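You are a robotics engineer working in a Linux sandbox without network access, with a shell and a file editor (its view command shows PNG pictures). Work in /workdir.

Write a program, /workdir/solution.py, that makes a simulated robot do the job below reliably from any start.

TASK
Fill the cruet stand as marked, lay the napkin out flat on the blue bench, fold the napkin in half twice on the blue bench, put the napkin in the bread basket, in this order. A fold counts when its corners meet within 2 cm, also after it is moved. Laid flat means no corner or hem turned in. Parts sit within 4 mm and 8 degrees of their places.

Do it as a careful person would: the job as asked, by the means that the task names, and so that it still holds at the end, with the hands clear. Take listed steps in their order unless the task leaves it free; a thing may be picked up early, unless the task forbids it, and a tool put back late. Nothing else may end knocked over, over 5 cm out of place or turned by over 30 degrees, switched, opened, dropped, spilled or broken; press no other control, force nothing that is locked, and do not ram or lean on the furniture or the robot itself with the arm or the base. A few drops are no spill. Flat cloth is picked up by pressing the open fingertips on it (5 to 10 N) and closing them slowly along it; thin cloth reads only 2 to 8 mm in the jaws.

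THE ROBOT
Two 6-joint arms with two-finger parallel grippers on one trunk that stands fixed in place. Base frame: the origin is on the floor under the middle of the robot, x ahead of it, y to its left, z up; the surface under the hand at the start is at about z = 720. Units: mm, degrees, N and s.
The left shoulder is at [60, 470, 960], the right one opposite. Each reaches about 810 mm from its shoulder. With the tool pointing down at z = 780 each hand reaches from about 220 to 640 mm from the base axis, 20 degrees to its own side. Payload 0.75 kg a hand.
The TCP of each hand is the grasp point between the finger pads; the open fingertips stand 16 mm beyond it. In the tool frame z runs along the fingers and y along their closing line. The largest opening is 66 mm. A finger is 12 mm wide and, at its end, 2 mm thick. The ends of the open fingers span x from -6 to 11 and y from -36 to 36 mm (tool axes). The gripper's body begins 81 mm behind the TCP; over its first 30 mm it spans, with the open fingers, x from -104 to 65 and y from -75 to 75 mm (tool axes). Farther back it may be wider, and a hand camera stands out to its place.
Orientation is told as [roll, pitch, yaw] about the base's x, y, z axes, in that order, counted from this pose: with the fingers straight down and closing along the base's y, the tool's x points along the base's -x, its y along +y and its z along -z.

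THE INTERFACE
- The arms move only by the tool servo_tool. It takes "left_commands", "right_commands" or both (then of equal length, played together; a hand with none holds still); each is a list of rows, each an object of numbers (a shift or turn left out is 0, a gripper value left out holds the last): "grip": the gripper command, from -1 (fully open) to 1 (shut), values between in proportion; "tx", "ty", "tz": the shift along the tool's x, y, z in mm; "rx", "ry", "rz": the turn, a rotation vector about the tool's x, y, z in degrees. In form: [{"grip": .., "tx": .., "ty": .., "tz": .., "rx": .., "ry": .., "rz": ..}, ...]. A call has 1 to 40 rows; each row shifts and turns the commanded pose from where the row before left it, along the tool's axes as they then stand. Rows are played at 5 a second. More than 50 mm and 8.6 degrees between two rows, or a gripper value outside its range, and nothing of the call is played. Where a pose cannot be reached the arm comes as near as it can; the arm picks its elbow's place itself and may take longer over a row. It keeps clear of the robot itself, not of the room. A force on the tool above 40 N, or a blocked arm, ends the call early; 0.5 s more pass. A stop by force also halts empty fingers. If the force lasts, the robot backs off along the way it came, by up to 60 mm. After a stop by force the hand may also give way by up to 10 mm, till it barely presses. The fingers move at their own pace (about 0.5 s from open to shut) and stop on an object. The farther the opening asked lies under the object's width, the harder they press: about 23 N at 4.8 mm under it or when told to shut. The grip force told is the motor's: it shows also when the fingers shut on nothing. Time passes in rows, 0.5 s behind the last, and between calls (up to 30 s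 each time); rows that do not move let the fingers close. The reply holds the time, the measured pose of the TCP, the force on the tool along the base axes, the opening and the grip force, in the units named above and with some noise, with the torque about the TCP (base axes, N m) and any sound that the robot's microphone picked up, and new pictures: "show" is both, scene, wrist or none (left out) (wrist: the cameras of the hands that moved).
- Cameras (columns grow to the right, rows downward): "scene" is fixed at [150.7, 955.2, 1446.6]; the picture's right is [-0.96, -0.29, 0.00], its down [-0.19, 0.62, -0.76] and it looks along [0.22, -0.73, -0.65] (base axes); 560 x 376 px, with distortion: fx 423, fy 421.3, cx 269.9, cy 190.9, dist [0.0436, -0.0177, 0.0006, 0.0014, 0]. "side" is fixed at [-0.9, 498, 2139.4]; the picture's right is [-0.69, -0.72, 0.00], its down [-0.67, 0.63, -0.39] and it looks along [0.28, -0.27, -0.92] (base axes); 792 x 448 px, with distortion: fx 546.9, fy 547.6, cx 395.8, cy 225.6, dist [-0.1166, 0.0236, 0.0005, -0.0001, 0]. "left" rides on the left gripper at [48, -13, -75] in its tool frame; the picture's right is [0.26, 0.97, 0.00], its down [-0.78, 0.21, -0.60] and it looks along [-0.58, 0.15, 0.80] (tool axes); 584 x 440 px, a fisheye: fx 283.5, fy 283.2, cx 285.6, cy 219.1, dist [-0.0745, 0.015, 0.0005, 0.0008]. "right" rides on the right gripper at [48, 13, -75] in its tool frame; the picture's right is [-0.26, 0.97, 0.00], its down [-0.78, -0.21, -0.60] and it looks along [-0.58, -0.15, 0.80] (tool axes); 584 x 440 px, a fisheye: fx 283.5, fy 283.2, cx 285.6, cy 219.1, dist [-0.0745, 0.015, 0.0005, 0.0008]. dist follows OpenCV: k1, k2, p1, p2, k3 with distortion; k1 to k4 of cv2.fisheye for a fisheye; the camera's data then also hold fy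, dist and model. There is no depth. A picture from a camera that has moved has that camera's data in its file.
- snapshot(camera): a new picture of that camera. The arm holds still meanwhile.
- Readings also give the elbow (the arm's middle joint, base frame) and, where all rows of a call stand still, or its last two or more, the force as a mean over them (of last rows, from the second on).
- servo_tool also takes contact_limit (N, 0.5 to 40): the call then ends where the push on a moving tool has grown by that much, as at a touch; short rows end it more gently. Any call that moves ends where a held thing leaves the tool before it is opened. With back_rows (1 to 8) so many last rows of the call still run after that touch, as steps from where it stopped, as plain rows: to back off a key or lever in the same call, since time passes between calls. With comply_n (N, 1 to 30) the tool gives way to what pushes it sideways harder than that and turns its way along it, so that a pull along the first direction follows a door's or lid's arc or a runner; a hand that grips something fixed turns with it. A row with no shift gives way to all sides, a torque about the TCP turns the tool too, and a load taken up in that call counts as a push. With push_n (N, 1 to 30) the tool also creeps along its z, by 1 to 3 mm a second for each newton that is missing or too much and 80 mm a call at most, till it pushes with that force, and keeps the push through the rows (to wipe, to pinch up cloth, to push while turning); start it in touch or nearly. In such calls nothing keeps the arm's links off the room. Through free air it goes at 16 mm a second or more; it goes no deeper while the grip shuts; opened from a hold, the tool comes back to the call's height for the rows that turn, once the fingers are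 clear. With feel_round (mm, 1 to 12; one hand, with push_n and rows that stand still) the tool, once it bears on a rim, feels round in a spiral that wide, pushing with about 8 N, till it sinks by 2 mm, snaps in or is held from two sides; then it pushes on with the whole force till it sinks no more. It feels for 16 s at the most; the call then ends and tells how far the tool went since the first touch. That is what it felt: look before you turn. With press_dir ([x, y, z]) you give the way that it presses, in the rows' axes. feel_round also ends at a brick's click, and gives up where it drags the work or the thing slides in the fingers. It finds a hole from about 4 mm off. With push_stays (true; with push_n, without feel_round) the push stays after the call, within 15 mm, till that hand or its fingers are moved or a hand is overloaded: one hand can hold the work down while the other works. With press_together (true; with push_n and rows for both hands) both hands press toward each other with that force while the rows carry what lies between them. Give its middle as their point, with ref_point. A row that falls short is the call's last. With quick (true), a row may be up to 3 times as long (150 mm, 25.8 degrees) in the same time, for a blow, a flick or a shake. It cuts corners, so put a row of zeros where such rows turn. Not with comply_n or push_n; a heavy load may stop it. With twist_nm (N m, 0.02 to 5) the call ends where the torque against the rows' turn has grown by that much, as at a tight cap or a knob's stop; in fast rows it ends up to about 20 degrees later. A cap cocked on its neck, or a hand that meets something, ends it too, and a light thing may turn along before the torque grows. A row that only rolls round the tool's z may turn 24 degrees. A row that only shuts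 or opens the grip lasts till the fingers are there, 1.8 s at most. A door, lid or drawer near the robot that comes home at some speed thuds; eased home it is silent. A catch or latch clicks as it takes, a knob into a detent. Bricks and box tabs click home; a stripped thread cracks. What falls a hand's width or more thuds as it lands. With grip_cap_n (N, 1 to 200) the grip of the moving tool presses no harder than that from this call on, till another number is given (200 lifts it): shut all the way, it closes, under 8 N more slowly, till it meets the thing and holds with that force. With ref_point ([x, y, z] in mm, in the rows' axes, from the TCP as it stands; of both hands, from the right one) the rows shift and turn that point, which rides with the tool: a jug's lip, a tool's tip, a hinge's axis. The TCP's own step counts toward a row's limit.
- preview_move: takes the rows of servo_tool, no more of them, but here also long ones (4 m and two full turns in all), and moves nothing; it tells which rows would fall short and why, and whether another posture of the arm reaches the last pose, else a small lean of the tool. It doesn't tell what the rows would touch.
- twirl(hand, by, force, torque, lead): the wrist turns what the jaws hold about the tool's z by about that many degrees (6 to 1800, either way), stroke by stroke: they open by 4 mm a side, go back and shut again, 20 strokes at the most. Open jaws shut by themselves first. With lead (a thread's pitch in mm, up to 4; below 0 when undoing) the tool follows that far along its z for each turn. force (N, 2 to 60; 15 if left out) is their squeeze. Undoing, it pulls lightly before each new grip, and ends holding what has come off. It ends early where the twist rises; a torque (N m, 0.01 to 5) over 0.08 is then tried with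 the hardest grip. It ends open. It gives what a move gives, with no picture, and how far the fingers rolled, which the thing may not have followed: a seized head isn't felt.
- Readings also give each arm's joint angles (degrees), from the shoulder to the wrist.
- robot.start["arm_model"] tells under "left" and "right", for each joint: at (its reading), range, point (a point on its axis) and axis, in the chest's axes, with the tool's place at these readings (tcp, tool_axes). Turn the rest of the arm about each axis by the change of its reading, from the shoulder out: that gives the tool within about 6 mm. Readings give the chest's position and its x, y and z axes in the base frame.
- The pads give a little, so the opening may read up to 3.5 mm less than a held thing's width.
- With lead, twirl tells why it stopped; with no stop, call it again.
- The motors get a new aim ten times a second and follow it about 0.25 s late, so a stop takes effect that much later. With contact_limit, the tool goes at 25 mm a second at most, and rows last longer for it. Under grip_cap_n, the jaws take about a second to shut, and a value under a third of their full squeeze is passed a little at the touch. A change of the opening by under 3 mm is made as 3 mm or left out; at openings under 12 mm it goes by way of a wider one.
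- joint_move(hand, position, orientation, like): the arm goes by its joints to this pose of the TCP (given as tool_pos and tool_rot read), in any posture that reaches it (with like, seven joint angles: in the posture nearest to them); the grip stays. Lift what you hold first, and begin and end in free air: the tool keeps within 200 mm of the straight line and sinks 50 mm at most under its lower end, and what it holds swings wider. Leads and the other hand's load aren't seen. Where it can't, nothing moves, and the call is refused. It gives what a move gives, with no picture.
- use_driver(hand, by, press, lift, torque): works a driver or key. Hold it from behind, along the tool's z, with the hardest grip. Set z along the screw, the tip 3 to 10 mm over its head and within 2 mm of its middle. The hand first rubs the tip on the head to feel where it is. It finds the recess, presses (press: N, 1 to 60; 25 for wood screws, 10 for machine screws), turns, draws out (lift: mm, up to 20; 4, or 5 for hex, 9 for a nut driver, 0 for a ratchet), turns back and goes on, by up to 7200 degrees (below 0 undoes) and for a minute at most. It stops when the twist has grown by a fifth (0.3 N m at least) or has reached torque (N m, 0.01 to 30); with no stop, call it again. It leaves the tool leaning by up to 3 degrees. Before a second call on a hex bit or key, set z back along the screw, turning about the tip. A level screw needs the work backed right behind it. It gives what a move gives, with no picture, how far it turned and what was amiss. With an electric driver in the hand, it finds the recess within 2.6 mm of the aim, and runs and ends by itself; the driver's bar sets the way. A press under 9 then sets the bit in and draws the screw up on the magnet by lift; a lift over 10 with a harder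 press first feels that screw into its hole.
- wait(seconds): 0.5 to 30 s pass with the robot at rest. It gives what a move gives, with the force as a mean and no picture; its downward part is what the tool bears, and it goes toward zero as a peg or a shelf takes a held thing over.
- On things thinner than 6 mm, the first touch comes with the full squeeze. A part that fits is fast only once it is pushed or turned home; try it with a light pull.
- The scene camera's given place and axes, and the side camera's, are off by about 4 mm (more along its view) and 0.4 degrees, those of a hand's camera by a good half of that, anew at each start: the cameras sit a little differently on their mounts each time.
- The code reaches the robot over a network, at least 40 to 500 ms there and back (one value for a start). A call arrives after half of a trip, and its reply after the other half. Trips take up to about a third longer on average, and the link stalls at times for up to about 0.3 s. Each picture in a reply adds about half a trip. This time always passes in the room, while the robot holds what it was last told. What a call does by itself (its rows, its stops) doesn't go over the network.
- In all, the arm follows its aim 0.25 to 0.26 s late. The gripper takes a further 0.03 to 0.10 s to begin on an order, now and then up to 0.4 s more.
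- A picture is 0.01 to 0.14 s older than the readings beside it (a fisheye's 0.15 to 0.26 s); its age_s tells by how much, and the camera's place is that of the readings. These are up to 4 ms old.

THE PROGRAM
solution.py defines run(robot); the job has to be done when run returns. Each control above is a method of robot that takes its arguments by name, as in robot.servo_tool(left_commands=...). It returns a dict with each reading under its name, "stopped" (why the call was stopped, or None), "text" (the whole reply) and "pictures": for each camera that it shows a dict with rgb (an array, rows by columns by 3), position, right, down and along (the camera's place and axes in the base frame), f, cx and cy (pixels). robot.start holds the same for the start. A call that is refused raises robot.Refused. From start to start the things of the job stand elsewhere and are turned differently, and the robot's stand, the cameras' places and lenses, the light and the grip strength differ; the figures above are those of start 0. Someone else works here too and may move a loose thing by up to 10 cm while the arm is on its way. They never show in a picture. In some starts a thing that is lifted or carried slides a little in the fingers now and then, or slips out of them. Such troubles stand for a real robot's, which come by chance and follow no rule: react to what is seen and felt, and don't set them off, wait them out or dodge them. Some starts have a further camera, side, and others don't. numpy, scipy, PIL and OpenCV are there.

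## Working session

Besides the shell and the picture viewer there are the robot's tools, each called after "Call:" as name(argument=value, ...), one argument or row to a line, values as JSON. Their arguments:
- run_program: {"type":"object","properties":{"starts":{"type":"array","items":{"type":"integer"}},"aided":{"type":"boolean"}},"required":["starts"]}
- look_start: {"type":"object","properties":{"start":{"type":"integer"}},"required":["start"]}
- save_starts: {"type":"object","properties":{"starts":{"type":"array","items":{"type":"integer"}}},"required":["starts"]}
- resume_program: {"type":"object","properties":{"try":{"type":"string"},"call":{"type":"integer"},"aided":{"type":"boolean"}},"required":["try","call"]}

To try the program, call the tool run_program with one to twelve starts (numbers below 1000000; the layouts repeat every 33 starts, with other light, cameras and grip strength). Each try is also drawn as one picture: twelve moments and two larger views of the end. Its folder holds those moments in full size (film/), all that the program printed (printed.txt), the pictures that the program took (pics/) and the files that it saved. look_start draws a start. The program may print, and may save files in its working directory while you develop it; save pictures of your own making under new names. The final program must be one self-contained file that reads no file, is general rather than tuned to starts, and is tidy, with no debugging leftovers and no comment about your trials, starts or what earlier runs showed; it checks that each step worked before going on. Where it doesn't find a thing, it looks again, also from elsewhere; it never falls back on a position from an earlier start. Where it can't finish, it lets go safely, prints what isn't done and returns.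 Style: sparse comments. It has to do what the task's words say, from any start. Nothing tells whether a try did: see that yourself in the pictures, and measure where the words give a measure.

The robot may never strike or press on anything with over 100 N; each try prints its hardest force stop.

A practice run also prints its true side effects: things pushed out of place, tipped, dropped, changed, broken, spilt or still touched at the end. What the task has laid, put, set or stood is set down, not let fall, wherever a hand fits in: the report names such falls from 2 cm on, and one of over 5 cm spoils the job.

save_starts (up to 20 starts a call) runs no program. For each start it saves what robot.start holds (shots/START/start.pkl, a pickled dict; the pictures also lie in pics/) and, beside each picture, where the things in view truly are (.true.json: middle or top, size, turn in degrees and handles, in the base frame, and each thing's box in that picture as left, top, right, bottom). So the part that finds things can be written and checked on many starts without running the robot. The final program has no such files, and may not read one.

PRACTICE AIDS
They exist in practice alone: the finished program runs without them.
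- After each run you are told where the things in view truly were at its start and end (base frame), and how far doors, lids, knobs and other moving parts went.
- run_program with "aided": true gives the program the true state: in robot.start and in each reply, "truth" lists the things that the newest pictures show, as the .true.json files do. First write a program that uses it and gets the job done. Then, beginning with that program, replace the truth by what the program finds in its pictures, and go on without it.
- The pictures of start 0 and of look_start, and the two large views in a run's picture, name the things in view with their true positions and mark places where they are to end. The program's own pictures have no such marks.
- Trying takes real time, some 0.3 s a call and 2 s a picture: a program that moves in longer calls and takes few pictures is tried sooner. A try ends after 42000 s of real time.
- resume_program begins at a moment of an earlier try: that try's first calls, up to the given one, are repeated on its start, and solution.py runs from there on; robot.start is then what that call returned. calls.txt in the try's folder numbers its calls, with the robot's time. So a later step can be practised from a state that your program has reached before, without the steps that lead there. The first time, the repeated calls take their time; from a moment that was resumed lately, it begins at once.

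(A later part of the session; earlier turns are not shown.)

```bash
cd /workdir; cat dev/parts/70_cloth.py
```

```text
# ---------------------------------------------------------------- handling the napkin

BITE = 45.0
INSET = 15.5
HANG = 285.0
HEM = 15.0
BACK, DRAG = 16.0, 24.0
FLIP_SPIN = 45.0


class Hold:
    """A pinch at a point; its fingers close along a heading, which leads into the cloth."""

    def __init__(self, arm, point, inward, yaw, pitch, width=BITE):
        self.arm, self.point, self.inward = arm, np.asarray(point, float), inward
        self.yaw, self.pitch, self.width = yaw, pitch, width
        self.spin, self.last_pitch = 0, pitch
        self.shut = self.point + width / 2 * toward(inward)

    def pose(self, xy, height=0, spin=0, pitch=None):
        yaw = self.yaw + spin
        axes = tool_axes([0, self.pitch if pitch is None else pitch, yaw])
        return tipped(at_height(xy, TOUCH_Z + height), axes, yaw)

    def carried(self, xy, height, spin=0, pitch=None):
        return leaned(self.arm, self.pose(xy, height, spin, pitch))


class Hands:
    def __init__(self, rig, survey):
        self.rig, self.survey, self.room = rig, survey, survey.room
        self.width, self.chance = BITE, np.random.default_rng(0)

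    def look(self, target):
        arms = self.rig.arms
        self.rig.travel({arm: [within_reach(arm, raised(arm.goal, max(0, 930 - arm.goal[2])), 3),
                               self.survey.overview(arm, target)] for arm in arms}, 220, {arm: -1 for arm in arms})
        return [self.rig.look(arm) for arm in arms]

    def see(self, tag="look"):
        for target in ([430.0, 0], [400.0, -150], [400.0, 150]):
            napkin = Napkin(self.look(np.array(target)), self.room)
            if napkin.area > 0.08 * SIDE ** 2:
                self.debug(tag, napkin)
                return napkin
        raise Unfinished("the napkin was not found")

    def level_pitches(self, arm, xy, yaw, width):
        """The tilts at which both fingertips can be set on a point, the least first."""
        for pitch in sorted(range(-48, 49, 6), key=abs):
            pose = tipped(at_height(xy, TOUCH_Z), tool_axes([0, pitch, yaw]), yaw)
            if in_reach(arm, pose, 4) and self.room.clearance(arm, pose, width) > 5:
                yield pitch

    def holds(self, arm, point, inward, width=BITE, leeway=(0,), tilts=1):
        """Possible pinches at a point, with their costs, the cheapest first."""
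        radial, found = heading(point - arm.shoulder[:2]), []
        for off, flip in itertools.product(leeway, (0, 180)):
            yaw = radial + wrap(inward + off - 90 + flip - radial)
            for pitch in itertools.islice(self.level_pitches(arm, point, yaw, width), tilts):
                cost = abs(off) + 0.7 * abs(pitch) + 0.1 * abs(yaw - radial)
                found.append((cost, Hold(arm, point, inward + off, yaw, pitch, width)))
        return sorted(found, key=lambda entry: entry[0])

    def pairs(self, options):
        """Pinches for both hands that leave each other room."""
        for pair in sorted(itertools.product(*options), key=lambda pair: pair[0][0] + pair[1][0]):
            holds = [hold for _, hold in pair]
            if between_hands(self.rig.arms, [hold.pose(hold.point) for hold in holds], holds[0].width) > 30:
                yield holds

    def touch_down(self, poses, force=7):
        """Lowers the fingertips till both bear on what is under them; returns the goals that keep them so."""
        pushes = {arm: arm.give(-(force[arm] if isinstance(force, dict) else force) * UP) for arm in poses}
        goals = {arm: pose + pushes[arm] for arm, pose in poses.items()}
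        for _ in range(6):
            self.rig.move({arm: [goal] for arm, goal in goals.items()}, 40, pressing=True)
            done = True
            for arm, pose in poses.items():
                now = arm.pose()
                held, roll = now[2] - goals[arm][2], pose[3] - now[3]
                if held < -0.6 * pushes[arm][2]:
                    goals[arm][2], done = now[2] + pushes[arm][2], False
                if abs(roll) > 0.2:
                    goals[arm][3], done = goals[arm][3] + roll, False
            if done:
                break
        return goals

    def work_jaws(self, goals, inward, width, draw=0):
        """Shuts or opens the jaws on the bench; the finger that lies toward inward stands still, or draws back."""
        travel = max(abs(width - arm.width) for arm in goals)
        done = np.r_[np.linspace(0, 1, int(travel / 4.5) + 2)[1:], 1, 1]
        paths, grips = {}, {}
        for arm, goal in goals.items():
            closing = tool_axes(goal[3:])[:, 1]
            shift = closing * np.sign(closing[:2] @ inward[arm]) * ((arm.width - width) / 2 - draw)
            paths[arm] = goal + done[:, None] * np.r_[shift, 0, 0, 0]
            grips[arm] = arm.grip + done * (grip_for(width) - arm.grip)
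        self.rig.play(paths, grips, pressing=True)

    def unload(self, arms):
        self.rig.play({arm: [raised(arm.pose(), rise) for rise in (-2, 1, 1, 1, 3)] for arm in arms}, pressing=True)

    def approach(self, poses, width):
        rig = self.rig
        rig.travel({arm: [within_reach(arm, raised(pose, 180) + [0, 40 * arm.side, 0, 0, 0, 0], 4), raised(pose, 60)]
                    for arm, pose in poses.items()}, 220, {arm: grip_for(width) for arm in poses})
        rig.travel({arm: [raised(pose, 12)] for arm, pose in poses.items()}, 90)

    def bite(self, poses, inward, width, force=7):
        """Presses the open fingertips on the cloth and gathers it between them."""
        self.rig.settle(list(poses), 1.5, 3)
        goals = self.touch_down(poses, force)
        self.work_jaws(goals, inward, width)
        self.unload(poses)

    def pinch(self, poses, inward, width):
        self.approach(poses, width)
        self.bite(poses, inward, 0)
        print("pinch", [(arm.width, tip_of(arm.pose()).round(1)) for arm in poses])

    def fits(self, holds, route, width=4):
        arms = [hold.arm for hold in holds]
        return all(all(in_reach(arm, pose, 3) and self.room.clearance(arm, pose, width) > 4 for arm, pose in zip(arms, poses))
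                   and (len(arms) == 1 or between_hands(arms, poses, width) > 22) for poses in route)

    def carry(self, holds, route, speed=150, **options):
        stopped = self.rig.move({hold.arm: poses for hold, poses in zip(holds, zip(*route))}, speed, **options)
        if stopped or min(hold.arm.width for hold in holds) < 0.6:
            print("lost", stopped, [hold.arm.width for hold in holds])
            raise Mishap("the napkin could not be carried")

    def put_down(self):
        """Lowers whatever cloth is still held to the bench and lets go."""
        rig = self.rig
        holding = [arm for arm in rig.arms if arm.grip > 0 and arm.width > 0.6]
        for arm in rig.arms:
            if arm not in holding:
                self.survey.go(arm, self.survey.parking(arm), 66)
        routes = {}
        for arm in holding:
            tip = tip_of(arm.pose())
            xy = tip[:2] if len(holding) == 2 else np.array([400, 110 * arm.side])
            routes[arm] = [leaning(arm, at_height(np.maximum(xy, (290, -999)), z), arm.goal[5])
                           for z in (tip[2], TOUCH_Z + 25)]
        if routes:
            rig.move(routes, 120)
            rig.set_grip({arm: grip_for(40) for arm in holding})
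            rig.travel({arm: [within_reach(arm, raised(arm.pose(), 70), 3)] for arm in holding})

    def bar(self, holds, middle, span, height, across=90, share=1):
        """Poses for both hands with their fingertips on a level line, by that share turned for laying."""
        return [hold.carried(np.asarray(middle) + hold.arm.side * span / 2 * toward(across), height, share * hold.spin,
                             hold.pitch + share * (hold.last_pitch - hold.pitch)) for hold in holds]

    def lay_route(self, holds, span, way, flip):
        """From hanging to lying; it drags the hem a little where it first touches."""
        bar = lambda x, height: self.bar(holds, [x, 0], span, height)
        lasts = range(int(min(590, self.room.ledge[0] - 75)), 500, -15) if way > 0 else range(285, 340, 10)
        for last in lasts:
            pitches = [next(self.level_pitches(hold.arm, [last, hold.arm.side * span / 2], hold.yaw + hold.spin, 25), None)
                       for hold in holds]
            if None in pitches:
                continue
            for hold, pitch in zip(holds, pitches):
                hold.last_pitch = pitch
            for first in range(215, 260, 15) if way > 0 else range(int(min(660, self.room.ledge[0] - 25)), 540, -15):
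                route = [bar(first, HANG + 15), bar(first + way * 70, HANG - 28), bar(last - way * (DRAG + 10 * flip), 30)]
                if self.fits(holds, route):
                    return route
        return None

    def land(self, holds, poses, way=0):
        """Sets the pinched tips down moving backward, so that they trail outward, and unrolls the pinch."""
        rig = self.rig
        inward = {hold.arm: toward(hold.inward + hold.spin) for hold in holds}
        back = lambda hold, pose, by, height: hold.pose(tip_of(pose)[:2] + by * inward[hold.arm], height, hold.spin,
                                                        hold.last_pitch)
        rig.settle(list(inward), 3, 2)
        self.carry(holds, [[back(hold, pose, by, height) for hold, pose in zip(holds, poses)]
                           for by, height in ((2, 18), (BACK, 3))], 40, pressing=True)
        goals = self.touch_down({hold.arm: back(hold, pose, BACK, 0) for hold, pose in zip(holds, poses)}, 4)
        self.debug("landed")
        self.work_jaws(goals, inward, min(holds[0].width + 4, 66), BACK)
        if way:
            rig.move({arm: [arm.goal + [way * (DRAG + 3), 0, 0, 0, 0, 0]] for arm in inward}, 50, pressing=True)
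        self.unload(inward)
        rig.travel({arm: [within_reach(arm, raised(arm.pose(), 70), 3)] for arm in inward})

    def take(self, holds):
        floor = lambda point: (BASKET_FLOOR - BENCH_Z) * self.room.in_basket(point)
        self.pinch({hold.arm: hold.pose(hold.point, floor(hold.point)) for hold in holds},
                   {hold.arm: toward(hold.inward) for hold in holds}, holds[0].width)

    def corner_holds(self, arm, corner, count=6):
        point = corner.tip + (INSET + self.width / 2) * toward(corner.inward)
        return self.holds(arm, point, corner.inward, self.width, (0, 15, -15, 30, -30, 45, -45))[:count]

    def plan_spread(self, corners, body, flip):
        arms = self.rig.arms
        way = 1 if wrap(heading(body - corners[1].tip) - heading(corners[0].tip - corners[1].tip)) > 0 else -1
        for holds in itertools.islice(self.pairs(list(map(self.corner_holds, arms, corners))), 8):
            for hold, corner in zip(holds, corners):
                hold.spin = wrap(90 + 90 * way + hold.arm.side * way * (FLIP_SPIN if flip else 45) - corner.inward)
            if not self.lay_route(holds, 250, -way if flip else way, flip):
                continue
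            line, middle = holds[0].shut - holds[1].shut, (holds[0].shut + holds[1].shut) / 2
            route = [self.bar(holds, middle + f * ([420, 0] - middle), norm(line) - 6 * f, 60 + 280 * f,
                              heading(line) + f * wrap(90 - heading(line)), f) for f in np.linspace(0, 1, 5)]
            if self.fits(holds, route):
                return holds, route, -way if flip else way, flip
        return None

    def stretch(self, holds, span):
        arms = self.rig.arms
        for want in np.arange(span + 6, 345, 12):
            self.carry(holds, [self.bar(holds, [420, 0], want, 340)], 60, pressing=True)
            span = norm(tip_of(arms[0].pose()) - tip_of(arms[1].pose()))
            if want - span > 5:
                break
        print("span", span.round(), [arm.width for arm in arms])
        return span - 2

    def spread(self, holds, route, way, flip):
        """Lifts the napkin by two tips, draws it taut between them and lays it out."""
        self.take(holds)
        self.carry(holds, route[:1], 90)
        self.carry(holds, route[1:])
        span = self.stretch(holds, norm(holds[0].shut - holds[1].shut))
        lay = self.lay_route(holds, span, way, flip)
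        if lay is None:
            raise Mishap("the napkin could not be carried")
        self.carry(holds, [[raised(pose, 30) for pose in lay[0]], lay[0]])
        self.rig.settle(self.rig.arms, 4, 2)
        self.debug("start")
        self.carry(holds, lay[1:], 120)
        self.debug("laid")
        self.land(holds, lay[-1], 0 if flip else way)

    def plan_trail(self, corner, twist):
        options = sorted((entry for arm in self.rig.arms for entry in self.corner_holds(arm, corner)), key=lambda entry: entry[0])
        for _, hold in options:
            side = hold.arm.side
            first = np.array([290.0, -150 * side])
            for last in np.array([[570, 220], [570, 180], [570, 140], [520, 140]]) * [1, side]:
                hold.spin = wrap(heading(first - last) - hold.inward + twist)
                hold.last_pitch = next(self.level_pitches(hold.arm, last, hold.yaw + hold.spin, 50), None)
                if hold.last_pitch is None:
                    continue
                above = np.array([400.0, 0])
                route = [[hold.carried(hold.shut, 60)], [hold.carried(hold.shut + 0.5 * (above - hold.shut), 300)],
                         [hold.carried(above, 450, hold.spin / 2, 0)], [hold.carried(first, 440, hold.spin, 0)],
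                         [hold.carried(first + 0.2 * (last - first), 340, hold.spin, 0)],
                         [hold.carried(last, 30, hold.spin, hold.last_pitch)]]
                if self.fits([hold], route):
                    return [hold], route
        return None

    def trail(self, holds, route):
        """Lifts the napkin by one tip till it hangs, and draws it out across the bench."""
        self.survey.park(self.rig.other(holds[0].arm))
        self.take(holds)
        self.carry(holds, route[:1], 90)
        self.carry(holds, route[1:4])
        self.debug("start")
        self.carry(holds, route[4:], 130)
        self.land(holds, route[-1])

    def open_out(self, napkin, last, flip=False, twist=0, daring=0):
        """Lays the napkin out anew, by corners far from the last points.

        With flip its other face comes up; with a twist it is laid on its edge, so that a fold falls open.
        """
        def worth(corner):
            trailing = min([norm(corner.tip - point) for point in last], default=0) > 200
            usual = np.clip(corner.trueness, 0, 0.8) + 0.3 * (corner.opening < 105) + 0.3 * trailing
            return (1 - corner.opening / 100 if twist else usual) + daring * self.chance.random()

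        worths = {corner: worth(corner) for corner in napkin.corners}
        corners = sorted(worths, key=worths.get, reverse=True)
        pairs = [(a, b) for a, b in itertools.permutations(corners[:6], 2) if 150 < norm(a.tip - b.tip) < 350]
        pairs.sort(key=lambda pair: -sum(map(worths.get, pair)) - norm(pair[0].tip - pair[1].tip) / 600
                   + abs(wrap(heading(pair[0].tip - pair[1].tip) - 90)) / 600)
        for pair in pairs if not twist and (last or napkin.area > 0.4 * SIDE ** 2) else ():
            plan = self.plan_spread(pair, napkin.middle, flip)
            if plan:
                print("spread", [(c.tip.round().tolist(), round(float(c.trueness), 2)) for c in pair], plan[2], "FLIP" * flip, self.width)  # dev
                self.spread(*plan)
                return [tip_of(arm.goal)[:2] for arm in self.rig.arms]
        for corner, turned in itertools.product(corners, (twist, -twist) if twist else (0,)):
            plan = self.plan_trail(corner, turned)
            if plan:
                print("trail", corner.tip.round(), round(corner.trueness, 2), plan[0][0].arm.name, turned, self.width)  # dev
                self.trail(*plan)
                return [tip_of(plan[0][0].arm.goal)[:2]]
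        raise Unfinished("the napkin lies where it cannot be picked up")

    def touches(self, arm, points, beside=None):
        """Ways to lead the shut fingertips through points on the bench, the most upright first."""
        radial, found = heading(np.mean(points, 0) - arm.shoulder[:2]), []
        leans = [np.zeros(3)] + [np.r_[tilt * toward(radial + 90 + way), 0]
                                 for tilt in (10, 20, 30, 40) for way in range(0, 360, 45)]
        for yaw in radial + np.array([0, 45, -45, 90, -90, 135, -135]):
            route, cost = [], 0.1 * abs(yaw - radial)
            for xy in points:
                for lean in leans:
                    pose = tipped(at_height(xy, TOUCH_Z), turn(lean) @ tool_axes([0, 0, yaw]), yaw)
                    if in_reach(arm, pose, 4) and self.room.clearance(arm, pose, 4) > 5 and (
                            beside is None or between_hands((arm, self.rig.other(arm)), (pose, beside), 4) > 15):
                        route.append(pose)
                        cost += norm(lean) / len(points)
                        break
            if len(route) == len(points):
                found.append((cost, np.array(route)))
        return sorted(found, key=lambda entry: entry[0])

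    def bear_down(self, poses, forces):
        """Sets shut fingertips on the bench; returns by how much each goal lies off its pose."""
        rig = self.rig
        rig.travel({arm: [within_reach(arm, raised(pose, 130) + [0, 40 * arm.side, 0, 0, 0, 0], 4), raised(pose, 14)]
                    for arm, pose in poses.items()},
                   200, {arm: 1 for arm in poses})
        rig.settle(list(poses), 3, 2)
        goals = self.touch_down(poses, forces)
        return {arm: goals[arm] - pose for arm, pose in poses.items()}

    def stroke(self, tracks, force=4):
        """Draws the cloth along the bench under shut fingertips, through each hand's points."""
        rig = self.rig
        options = {arm: self.touches(arm, points) for arm, points in tracks.items()}
        if not all(options.values()):
            return False
        routes = {arm: found[0][1] for arm, found in options.items()}
        offsets = self.bear_down({arm: route[0] for arm, route in routes.items()}, force)
        starts = {arm: tip_of(arm.pose()) - tip_of(route[0]) for arm, route in routes.items()}
        rig.move({arm: route[1:] + offsets[arm] for arm, route in routes.items()}, 50, pressing=True)
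        for _ in range(2):
            lags = {arm: (tip_of(route[-1]) + starts[arm] - tip_of(arm.pose()))[:2] for arm, route in routes.items()}
            print("lags", list(lags.values()))
            if max(map(norm, lags.values())) > 2:
                rig.move({arm: [arm.goal + np.r_[np.clip(lags[arm], -5, 5), 0, 0, 0, 0]] for arm in routes}, 50, pressing=True)
        self.unload(routes)
        rig.travel({arm: [within_reach(arm, raised(arm.pose(), 70), 3)] for arm in routes})
        return True

    def free(self, middle, across, length, depth, margin=3):
        """Whether a rectangle of bench is clear; its length runs along across."""
        local = box_surface((-length / 2, length / 2), (-depth / 2, depth / 2), (0, 0), 20)
        points = local @ about_z(across).T + at_height(middle, BENCH_Z + 10)
        return self.room.gap(points).min() > margin and points[:, 0].min() > self.room.front

    def fold_route(self, holds, end, across, ahead, drag):
        """Lifts a ridge till both halves hang, and lays them down behind it."""
        line, middle = holds[0].point - holds[1].point, (holds[0].point + holds[1].point) / 2
        span, hang = norm(line), SIDE / 2 - holds[0].width / 2
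        start = end - (hang + drag) * ahead
        if not self.free((start + end) / 2 + 10 * ahead, across, span + 2 * HEM, hang + drag + 20):
            return None
        for hold in holds:
            hold.spin = across - heading(line)
        bar = lambda at, height, share=1: self.bar(holds, at, span, height, across - (1 - share) * holds[0].spin, share)
        route = [bar(middle, 50, 0), bar(middle, hang + 45, 0)]
        route += [bar(middle + f * (start - middle), hang + 45, f) for f in (0.25, 0.5, 0.75, 1)]
        route += [bar(start, hang + 18), bar(start + (drag + 20) * ahead, hang - 25), bar(end - 10 * ahead, 20), bar(end, 8)]
        route += [bar(end + 25 * ahead, 9), bar(end + 25 * ahead, 70)]
        return route if self.fits(holds, route[::-1][:2], 22) and self.fits(holds, route[::-1][2:]) else None

    def plan_fold(self, points, width, places):
        line = heading(points[0] - points[1])
        options = [self.holds(arm, point, line + 90, width, tilts=9) for arm, point in zip(self.rig.arms, points)]
        pairs, kinds = [], set()
        for holds in self.pairs(options):
            kind = tuple(round(hold.yaw) for hold in holds)
            if kind not in kinds:
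                kinds.add(kind)
                pairs.append(holds)
        for place, holds in itertools.product(places, pairs):
            route = self.fold_route(holds, *place)
            if route:
                print("fold", place, [(round(h.yaw), h.pitch) for h in holds])
                return holds, route
        return None

    def fold(self, holds, route):
        rig, arms = self.rig, self.rig.arms
        self.pinch({hold.arm: hold.pose(hold.point) for hold in holds}, {arm: np.zeros(2) for arm in arms}, holds[0].width)
        self.debug('pinched')
        self.carry(holds, route[:2], 80)
        print([arm.width for arm in arms])
        self.carry(holds, route[2:7], 120)
        rig.settle(arms, 3, 2)
        self.debug("start")
        self.carry(holds, route[7:10], 90)
        self.debug("laid")
        rig.settle(arms, 2, 2)
        rig.set_grip({arm: grip_for(22) for arm in arms}, 2)
        rig.travel(dict(zip(arms, zip(*route[10:]))), 80)

    def first_places(self):
        places = [(abs(side) + 0.5 * abs(x - 400) + 3 * tilt + 2 * (60 - drag) + 0.3 * abs(side), x, side, tilt, far, drag)
                  for x in range(370, 461, 15) for side in range(-60, 91, 15) for tilt in (5, 15, 25, 35) for far in (1, -1)
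                  for drag in (60, 40, 25)]
        for _, x, side, tilt, far, drag in sorted(places):
            across = 90 - far * (90 - tilt)
            ahead = toward(90 + far * tilt)
            yield np.array([x, side]) + 60 * ahead, across, ahead, drag

    def smooth_out(self, napkin, way):
        """Draws the far hem outward or the near one inward, and its corners apart."""
        far_left, near_left, near_right, far_right = napkin.upright
        ends = np.array([far_left, far_right] if way > 0 else [near_left, near_right])
        along = unit(ends[0] - ends[1])
        out = way * toward(heading(along) - 90)
        starts = ends - 34 * out - 36 * np.array([along, -along])
        travel = min(35, self.room.ledge[0] - 12 - ends[:, 0].max() if way > 0 else starts[:, 0].min() - 266)
        if travel < 12:
            return False
        apart = np.clip(SIDE + 6 - norm(ends[0] - ends[1]), 0, 30) / 2
        print("smooth", way, round(travel), round(apart))
        return self.stroke({arm: [start, start + travel * out + arm.side * apart * along]
                            for arm, start in zip(self.rig.arms, starts)})

    def unfurl(self, tip, inward, blunt):
        """Pins the cloth behind a turned-in tip with one finger and wipes the tip outward with the other."""
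        start = tip + (blunt / 2 + 12) * inward
        options = [entry for arm in self.rig.arms
                   for entry in self.holds(arm, start - 30 * inward, heading(inward), 66, (0, 15, -15), 3)]
        for _, hold in sorted(options, key=lambda entry: entry[0]):
            arm, way = hold.arm, toward(hold.inward)
            axes = turn(3 * np.cross(UP, np.r_[way, 0])) @ tool_axes(hold.pose(start)[3:])
            pose = tipped(at_height(hold.point + 30 * way, TOUCH_Z), axes, hold.yaw)
            if in_reach(arm, pose, 3):
                print("unfurl", tip.round(), round(blunt), arm.name, hold.pitch, round(hold.inward - heading(inward)))
                self.survey.park(self.rig.other(arm))
                self.approach({arm: pose}, 0)
                self.rig.settle([arm], 1.5, 3)
                self.work_jaws(self.touch_down({arm: pose}, 4), {arm: way}, 66)
                self.unload([arm])
                self.rig.travel({arm: [within_reach(arm, raised(arm.pose(), 70), 3)]})
                return True
        return False

    def flatten(self, napkin):
        last, way, strokes, wiped, areas, misses = [], 1, 0, [], [], 0
        for step in range(60):
            napkin = self.see() if step else napkin
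            if napkin.is_flat():
                return napkin
            try:
                fresh = [tuck for tuck in napkin.tucks(26, 85) if all(norm(tuck[0] - point) > 60 for point in wiped)]
                wiped += [point for point, _, _ in fresh]
                if [tuck for tuck in fresh if self.unfurl(*tuck)]:
                    continue
                if napkin.is_open() and strokes < 3:
                    way = -way if strokes else np.sign(last[0][0] - napkin.middle[0]) if last else 1
                    strokes += 1
                    if self.smooth_out(napkin, way) or self.smooth_out(napkin, way := -way):
                        continue
                under = [point for point, _, _ in napkin.tucks(BLUNT, 62) if napkin.area > 0.93 * SIDE ** 2]
                areas.append(napkin.area / SIDE ** 2)
                stuck = len(areas) > 2 and areas[-1] < min(0.7, areas[-3] + 0.1)
                self.width = (BITE, 66, 56)[misses % 3]
                last = self.open_out(napkin, under or last, bool(under), stuck * self.chance.choice((90, -90)),
                                     0.3 * stuck + 0.3 * (misses // 2))
                strokes, wiped, misses, areas = 0, [], 0, [] if stuck else areas
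            except Mishap:
                self.put_down()
                misses, areas = misses + 1, areas[:-1]
        raise Unfinished("the napkin could not be laid flat")

    def halve(self, napkin, width=66):
        plan = self.plan_fold(napkin.midline(HEM, 14), width, self.first_places())
        if plan is None:
            raise Mishap("the napkin could not be carried")
        self.fold(*plan)
        return self.see("fold1")
```

```bash
cd /workdir; cat dev/parts/75_scoop.py dev/parts/80_job.py
```

```text
# ---------------------------------------------------------------- taking several layers by their faces

SLOPE, SKEW, FLIP = 38.0, 18.0, 158.0
GAPE = 40.0
DEEP, DEEPER, FROM_END = 24.0, 38.0, 32.0
HELD, BY_CREASE = 22.0, 74.0
ENTRY = [(1, -6, 0.5), (2, 0, 0.5), (3, 6, 0.5), (4, 13, 2), (6, DEEP, 6)]  # toward the corner, inward, up
LIFTED, LANDED = (55, DEEP, 68), (29, 19, 10)


def sloped(arm, tip, way, slope, flip=0, width=0):
    """The pose that slopes down along a heading, rolled about its axis, with its lower fingertip at a point."""
    yaw = way + 90 * arm.side
    axes = tool_axes([arm.side * (slope - 90), 0, yaw]) @ about_z(-arm.side * flip)
    return tipped(tip + width / 2 * axes[:, 1] * np.sign(axes[2, 1]), axes, yaw + arm.side * flip)


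class Scoop:
    """An edge that a hand takes from outside; along leads from a corner along it."""

    def __init__(self, arm, corner, along, middle, roll=0):
        self.arm, self.corner, self.along, self.roll = arm, corner, unit(along), roll
        across = toward(heading(along) + 90)
        self.inward = across * np.sign(across @ (middle - corner))
        self.way = heading(self.inward - np.tan(np.radians(SKEW)) * self.along)

    def point(self, along, inside, height):
        return at_height(self.corner + along * self.along + inside * self.inward, BENCH_Z + height)

    def pose(self, along, inside, height, width=0, flip=0, slope=SLOPE):
        return sloped(self.arm, self.point(along, inside, height), self.way, slope, self.roll + flip, width)

    def biting(self, along):
        return sloped(self.arm, self.point(along, 23, 7), heading(self.inward), 54, -90)

    def peeling(self, back, height, slope=SLOPE, hanging=48):
        """The pose that holds the corner over a point of the diagonal; high up, the cloth hangs flat from it."""
        diagonal = unit(self.along + self.inward)
        low = self.pose(0, 0, 0, slope=slope)
        high = sloped(self.arm, UP, heading(self.inward - self.along), hanging, -90)
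        first, last = tool_axes(low[3:]), tool_axes(high[3:])
        axes = turn(np.clip((height - 16) / 80, 0, 1) * turn_of(last @ first.T)) @ first
        return tipped(self.point(HELD, DEEPER, height) + np.r_[back * diagonal, 0], axes, low[5] - 30 * self.arm.side)

    def hem(self, view, places):
        """How high the cloth's lower edge appears at places along this side."""
        heights = np.arange(-14, 26, 0.5)
        points = self.point(0, 2, 0) + places[:, None, None] * np.r_[self.along, 0] + heights[:, None] * UP
        rgb = sample(smooth(view, 0.8), view.project(points))
        warm = hues(rgb)[1]
        middle = (np.median(warm[:, :6]) + np.percentile(warm[:, -12:][warm[:, -12:] > np.median(warm[:, :6]) + 0.06], 15)) / 2
        cloth = rgb[..., 0] - rgb[..., 2] > middle * (rgb[..., 0] + rgb[..., 2]) + 6
        cloth = ndimage.binary_opening(cloth, np.ones((1, 3)))
        return np.where(cloth.any(1), heights[cloth.argmax(1)], np.nan)

    def tunnel(self, view, nominal):
        """The place along this side where a finger finds the most room under the cloth, and that room."""
        places = np.arange(nominal - 55, nominal + 56.0)
        edge = self.hem(view, places)
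        known = np.flatnonzero(~np.isnan(edge))
        if len(known) < 60:
            return nominal, 0
        first = known[0] + np.argmin(edge[known[0]:known[0] + 12]) if known[0] or edge[0] > 15 else 0
        edge = ndimage.median_filter(np.interp(places, places[known], edge[known]), 3)[first:]
        rise = edge - ndimage.grey_opening(edge, 61, mode="nearest")
        room = ndimage.minimum_filter1d(rise, 11, mode="constant")
        best = np.argmax(room - 0.08 * np.abs(places[first:] - nominal))
        return places[first + best], room[best]

    def height(self):
        pose = self.arm.pose()
        return tip_of(pose)[2] - self.arm.width / 2 * abs(tool_axes(pose[3:])[2, 1]) - BENCH_Z


class Folder:
    def __init__(self, hands):
        self.hands, self.rig, self.survey, self.room = hands, hands.rig, hands.survey, hands.room

    def together(self, scoops, route, speed, width=None, **options):
        grips = None if width is None else {scoop.arm: grip_for(width) for scoop in scoops}
        if self.rig.move({scoop.arm: route(scoop) for scoop in scoops}, speed, grips, **options):
            raise Mishap("the napkin could not be carried")

    def jaws(self, scoops, pose, first, last):
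        """Opens or shuts the jaws while the lower finger stays."""
        widths = np.r_[np.linspace(first, last, int(abs(last - first) / 7) + 2)[1:], last]
        self.rig.play({scoop.arm: [pose(scoop, width) for width in widths] for scoop in scoops},
                      {scoop.arm: [grip_for(width) for width in widths] for scoop in scoops})

    def hump(self, scoops, along=37, width=18):
        """Raises a hump in two layers by friction."""
        self.together(scoops, lambda s: [raised(s.biting(along), 200) + [20, 40 * s.arm.side, 0, 0, 0, 0],
                                         raised(s.biting(along), 60)], 220, 46)
        self.together(scoops, lambda s: [raised(s.biting(along), 12)], 90)
        self.hands.bite({s.arm: s.biting(along) for s in scoops}, {s.arm: s.along for s in scoops}, width, 9)
        self.debug("bitten")
        self.together(scoops, lambda s: [raised(s.arm.goal, 3)], 40)
        self.rig.set_grip({s.arm: grip_for(GAPE) for s in scoops}, 4)
        self.together(scoops, lambda s: [raised(s.arm.goal, 35)], 120)

    def feel_bench(self, scoops, along):
        """Sets the lower fingers down beside the cloth; returns the heights at which they touch."""
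        self.together(scoops, lambda s: [s.pose(along, -14, 20, GAPE), s.pose(along, -14, 5, GAPE)], 120, GAPE)
        self.rig.settle([scoop.arm for scoop in scoops], 1.5, 3)
        self.together(scoops, lambda s: [s.pose(along, -14, -4, GAPE)], 20, pressing=True)
        return {scoop: scoop.height() for scoop in scoops}

    def slide_in(self, floors, places, steps):
        """Leads the lower fingers under the cloth, just clear of the bench."""
        for back, inside, height in [(0, -14, 3), (0, -12, 1)] + steps:
            self.together(floors, lambda s: [s.pose(places[s] - back, inside, floors[s] + height, GAPE)], 40, pressing=True)

    def clamp(self, scoops, along, inside=DEEP):
        self.together(scoops, lambda s: [s.pose(along, inside, 16, GAPE)], 50)
        self.rig.settle([scoop.arm for scoop in scoops], 2, 2)
        self.jaws(scoops, lambda s, width: s.pose(along, inside, 16, width), GAPE, 0)
        print("clamp", [scoop.arm.width for scoop in scoops])  # dev

    def take_end(self, creased, open_):
        """Clamps both corners of the strip's end, one under its crease and one through a hump."""
        scoops, nominal = [creased, open_], 46
        self.together([creased], lambda s: [s.pose(nominal, -60, 200, 0, -45, 46)], 220, GAPE)
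        self.hump([open_])
        self.together(scoops, lambda s: [s.pose(nominal, -5, 65, 0, -45, 46)], 120)
        floors = self.feel_bench(scoops, nominal)
        self.debug("before%d" % nominal, scoops)  # dev
        place, room = open_.tunnel(self.rig.look(open_.arm), nominal)
        print("tunnels", place, room)  # dev
        if room < 2.5 or abs(place - nominal) > 24:
            self.together(scoops, lambda s: [s.pose(nominal, -18, 20, GAPE), s.pose(nominal, -20, 70, 0, -45, 46)], 120)
            return False
        self.slide_in(floors, {creased: FROM_END + 8, open_: place + 2}, ENTRY)
        self.clamp(scoops, FROM_END)
        self.debug("clamped", scoops)  # dev
        return True

    def take_stack(self, crease, hems, length):
        """One hand lifts the crease; the other gets under all layers there and slides on to the loose corners."""
        entry, gape = length - 62, 48
        self.together([crease], lambda s: [s.pose(BY_CREASE, -30, 195, GAPE), s.pose(BY_CREASE, -20, 65, GAPE)], 200, GAPE)
        self.together([hems], lambda s: [s.pose(entry, -40, 195, GAPE), s.pose(entry, -25, 65, GAPE)], 200, GAPE)
        self.slide_in(self.feel_bench([crease], BY_CREASE), {crease: BY_CREASE + 3}, ENTRY[:3] + [(3, 10, 2)])
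        self.clamp([crease], BY_CREASE, 15)
        self.debug("crease", [crease])  # dev
        self.together([crease], lambda s: [s.pose(BY_CREASE, 20, 32), s.pose(BY_CREASE - 3, 30, 52)], 50)
        floor = self.feel_bench([hems], entry)[hems]
        print("hem", hems.hem(self.rig.look(hems.arm), np.arange(entry - 40, entry + 20, 8.0)))  # dev
        self.debug("raised", [hems])  # dev
        self.together([hems], lambda s: [s.pose(entry, -14, floor + 3, gape)], 40, gape)
        self.together([hems], lambda s: [s.pose(entry, 20, floor + 2, gape), s.pose(entry - 6, DEEPER, 6, gape)], 40)
        self.debug("under", [hems])  # dev
        self.jaws([hems], lambda s, width: s.pose(entry - 6, DEEPER, 8, width), gape, 9)
        self.together([crease], lambda s: [s.pose(BY_CREASE, 20, 32)], 50)
        self.debug("narrow", [hems])  # dev
        self.together([hems], lambda s: [s.pose(HELD, DEEPER, 10, 9)], 40)
        self.together([crease], lambda s: [s.pose(BY_CREASE, 14, 12)], 50)
        self.rig.settle([hems.arm], 2, 2)
        self.jaws([hems], lambda s, width: s.pose(HELD, DEEPER, 10, width), 9, 0)
        print("clamp", hems.arm.width)  # dev
        self.debug("clamped", [hems])  # dev
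        self.jaws([crease], lambda s, width: s.pose(BY_CREASE, 14, 9, width), 0, 20)
        self.together([crease], lambda s: [s.pose(BY_CREASE, -14, 9, 20), s.pose(BY_CREASE, -25, 70, 20),
                                           s.pose(BY_CREASE + 60, -25, 200, 20)], 70)
        self.survey.park(crease.arm)

    def give_back(self, scoops, grasp):
        """Lays lifted corners down where they were."""
        self.together(scoops, lambda s: [s.pose(grasp + 4, DEEP, 22), s.pose(grasp - 6, DEEP, 9)], 60)
        self.jaws(scoops, lambda s, width: s.pose(grasp - 6, DEEP, 9, width), 0, 20)
        self.together(scoops, lambda s: [s.pose(grasp - 6, -14, 9, 20), s.pose(grasp, -25, 70, 20)], 60)

    def withdraw(self, scoops, flip=0):
        self.together(scoops, lambda s: [s.pose(along, -40, 200, 16, flip * share) for along, share
                                         in zip(range(70, 151, 20), np.linspace(1, 0, 5))], 200)

    def left_behind(self, scoop):
        """How much cloth still lies under a lifted corner."""
        view = self.rig.look(scoop.arm)
        points = [scoop.point(along, inside, 2) for along in range(12, 41, 2) for inside in range(10, 37, 2)]
        return np.mean(hues(sample(smooth(view, 1), view.project(points)))[1] > 0)

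    def arc(self, start, end, share):
        """A pose on the way of a corner that is turned over onto another."""
        ahead, high = (1 - np.cos(np.pi * share)) / 2, np.sin(np.pi * share)
        first, last = start.point(FROM_END, DEEP, 16), end.point(*LANDED)
        return sloped(start.arm, first + ahead * (last - first) + 95 * high * UP,
                      start.way + share * wrap(end.way - start.way), SLOPE + 5 * share - 15 * high, FLIP * share)

    def fold_over(self, napkin):
        """Turns the near end of the strip over onto its far end; tells whether it got hold of both layers."""
        rig = self.rig
        far_left, near_left, near_right, far_right = napkin.upright
        sides = (rig.left, near_left, far_left), (rig.right, near_right, far_right)
        ends = {Scoop(arm, near, far - near, napkin.middle): Scoop(arm, far, near - far, napkin.middle)
                for arm, near, far in sides}
        if not self.take_end(*ends):
            self.withdraw(ends)
            return False
        self.together(ends, lambda s: [s.pose(*LIFTED)], 70)
        under = [self.left_behind(scoop) for scoop in ends]
        print("under", under)
        self.debug("lifted", ends)  # dev
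        if max(under) > 0.5 or min(arm.width for arm in rig.arms) < 0.6:
            self.give_back(ends, FROM_END)
            self.withdraw(ends)
            return False
        shares = np.linspace(0, 1, 13)
        self.together(ends, lambda s: [self.arc(s, ends[s], share) for share in shares[3:-1]], 110)
        self.together(ends, lambda s: [self.arc(s, ends[s], 1)], 60)
        rig.settle(rig.arms, 2, 3)
        self.debug("laid")  # dev
        scoops = list(ends.values())
        over = lambda s, inside, height, width: s.pose(LANDED[0], inside, height, width, FLIP, SLOPE + 5)
        self.jaws(scoops, lambda s, width: over(s, *LANDED[1:], width), 0, 16)
        self.together(scoops, lambda s: [over(s, -12, 10, 16), over(s, -25, 70, 16)], 60)
        self.withdraw(scoops, FLIP)
        return True

    def stow(self, napkin):
        """Carries the napkin by its loose corners, which lie far and right, and lays it out in the basket."""
        rig, arm, basket = self.rig, self.rig.right, self.room.basket
        _, near_left, near, corner = napkin.upright
        scoop = Scoop(arm, corner, near - corner, napkin.middle)
        self.take_stack(Scoop(rig.left, near, near_left - near, napkin.middle, -180), scoop, norm(near - corner))
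        lift = [scoop.peeling(*step) for step in ((12, 45), (35, 80), (85, 130), (140, 185), (165, 250))]
        self.together([scoop], lambda s: lift[:2], 70)
        under = self.left_behind(scoop)
        print("layers", arm.width, under)  # dev
        self.debug("lifted", [scoop])  # dev
        if under > 0.3 or arm.width < 0.6:
            self.together([scoop], lambda s: lift[:1], 70)
            self.give_back([scoop], HELD)
            self.withdraw([scoop])
            return False
        self.together([scoop], lambda s: lift[2:], 100)
        self.debug("up")  # dev
        target = Scoop(arm, basket[:2] + about_z(basket[2])[:2, :2] @ [80, -90], toward(basket[2] + 180), basket[:2])
        lay = [target.peeling(*step, 58, 40) for step in ((212, 250), (212, 210), (178, 182), (85, 100), (40, 62), (12, 34), (0, 14))]
        self.together([scoop], lambda s: lay[:1], 130)
        rig.wait(1)
        self.debug("over")  # dev
        self.together([scoop], lambda s: lay[1:4], 80)
        self.debug("half")  # dev
        self.together([scoop], lambda s: lay[4:], 60)
        self.debug("laid")  # dev
        print("layers", arm.width)  # dev
        at = lambda inside, height, width: target.pose(HELD, inside, height, width, slope=58)
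        self.jaws([scoop], lambda s, width: at(DEEPER, 14, width), 0, 14)
        self.together([scoop], lambda s: [at(8, 26, 14), at(-6, 50, 14), at(-6, 110, 14)], 50)
        return True

    def see_stowed(self):
        arm, basket = self.rig.right, self.room.basket
        views = [self.survey.see(arm, viewpoint(arm, at_height(basket, BASKET_FLOOR), basket[2], 5, 330))]
        napkin = Napkin(views, self.room, BASKET_FLOOR + 6)
        if napkin.area < 0.08 * SIDE ** 2:
            return self.hands.see()
        self.hands.debug("stowed", napkin)
        return napkin


# ---------------------------------------------------------------- the job

class Job:
    def __init__(self, robot):
        self.rig = Rig(robot)
        self.survey = Survey(self.rig)
        self.mover = Mover(self.rig, self.survey)
        self.filler = Filler(self.rig, self.survey, self.mover)
        self.hands = Hands(self.rig, self.survey)
        self.folder = Folder(self.hands)

    def fold_twice(self, napkin):
        """Returns the napkin as it then lies, and whether it is folded twice."""
        napkin = self.hands.halve(napkin)
        for _ in range(3):
            if not napkin.is_strip():
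                break
            if self.folder.fold_over(napkin):
                napkin = self.hands.see("fold2")
                return napkin, napkin.is_square()
            napkin = self.hands.see("fold1")
        return napkin, False

    def stow(self, napkin):
        """Returns the napkin as it then lies, and whether that is folded in the basket."""
        self.survey.park(self.rig.left)
        self.survey.see_basket()
        for _ in range(3):
            if self.folder.stow(napkin):
                napkin = self.folder.see_stowed()
                return napkin, napkin.is_square() and self.survey.room.in_basket(napkin.outline)
            napkin = self.hands.see("fold2")
            if not napkin.is_square():
                break
        return napkin, False

    def do_napkin(self):
        napkin = self.hands.see()
        for _ in range(6):
            try:
                napkin, done = self.fold_twice(self.hands.flatten(napkin))
                if done:
                    napkin, done = self.stow(napkin)
                if done:
                    return
            except Mishap as mishap:
                print("mishap", mishap)
                self.hands.put_down()
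                napkin = self.hands.see()
        raise Unfinished("the napkin is not folded in the basket")

    def clear_bench(self):
        self.survey.park(self.rig.left)
        self.survey.see_basket()
        self.survey.park(self.rig.right)
        self.survey.find_stand()
        self.mover.make_room()

    def free_hands(self):
        if self.filler.held:
            self.filler.recover()
        self.hands.put_down()

    def attempt(self, step):
        """Carries out a step, beginning it again after a mishap."""
        for _ in range(3):
            try:
                return step()
            except Mishap as mishap:
                trouble = mishap
                with contextlib.suppress(Mishap):
                    self.free_hands()
        raise Unfinished(trouble)

    def finish(self):
        self.mover.put_back()
        napkin = self.folder.see_stowed()
        self.survey.park(self.rig.right)
        if not (napkin.is_square() and self.survey.room.in_basket(napkin.outline)):
            raise Unfinished("the napkin does not look neatly folded in the basket")

    def give_up(self, troubles):
        for step in (self.free_hands, self.mover.put_back):
            with contextlib.suppress(*troubles):
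                step()


def run(robot):
    job = Job(robot)
    steps = {"filling the cruet stand": lambda: job.filler.fill(job.survey.begin()),
             "making room on the bench": job.clear_bench,
             "spreading and folding the napkin and putting it in the basket": job.do_napkin,
             "putting the stand and the basket back": job.finish}
    troubles = (Unfinished, Mishap, robot.Refused, ValueError, IndexError, cv2.error)
    for index, step in enumerate(steps.values()):
        try:
            job.attempt(step)
        except troubles as trouble:
            job.give_up(troubles)
            print("Stopped: %s. Not done: %s." % (trouble, "; ".join(list(steps)[index:])))  # keep
            return
    print("The cruet stand is filled and the folded napkin is in the bread basket.")  # keep
```

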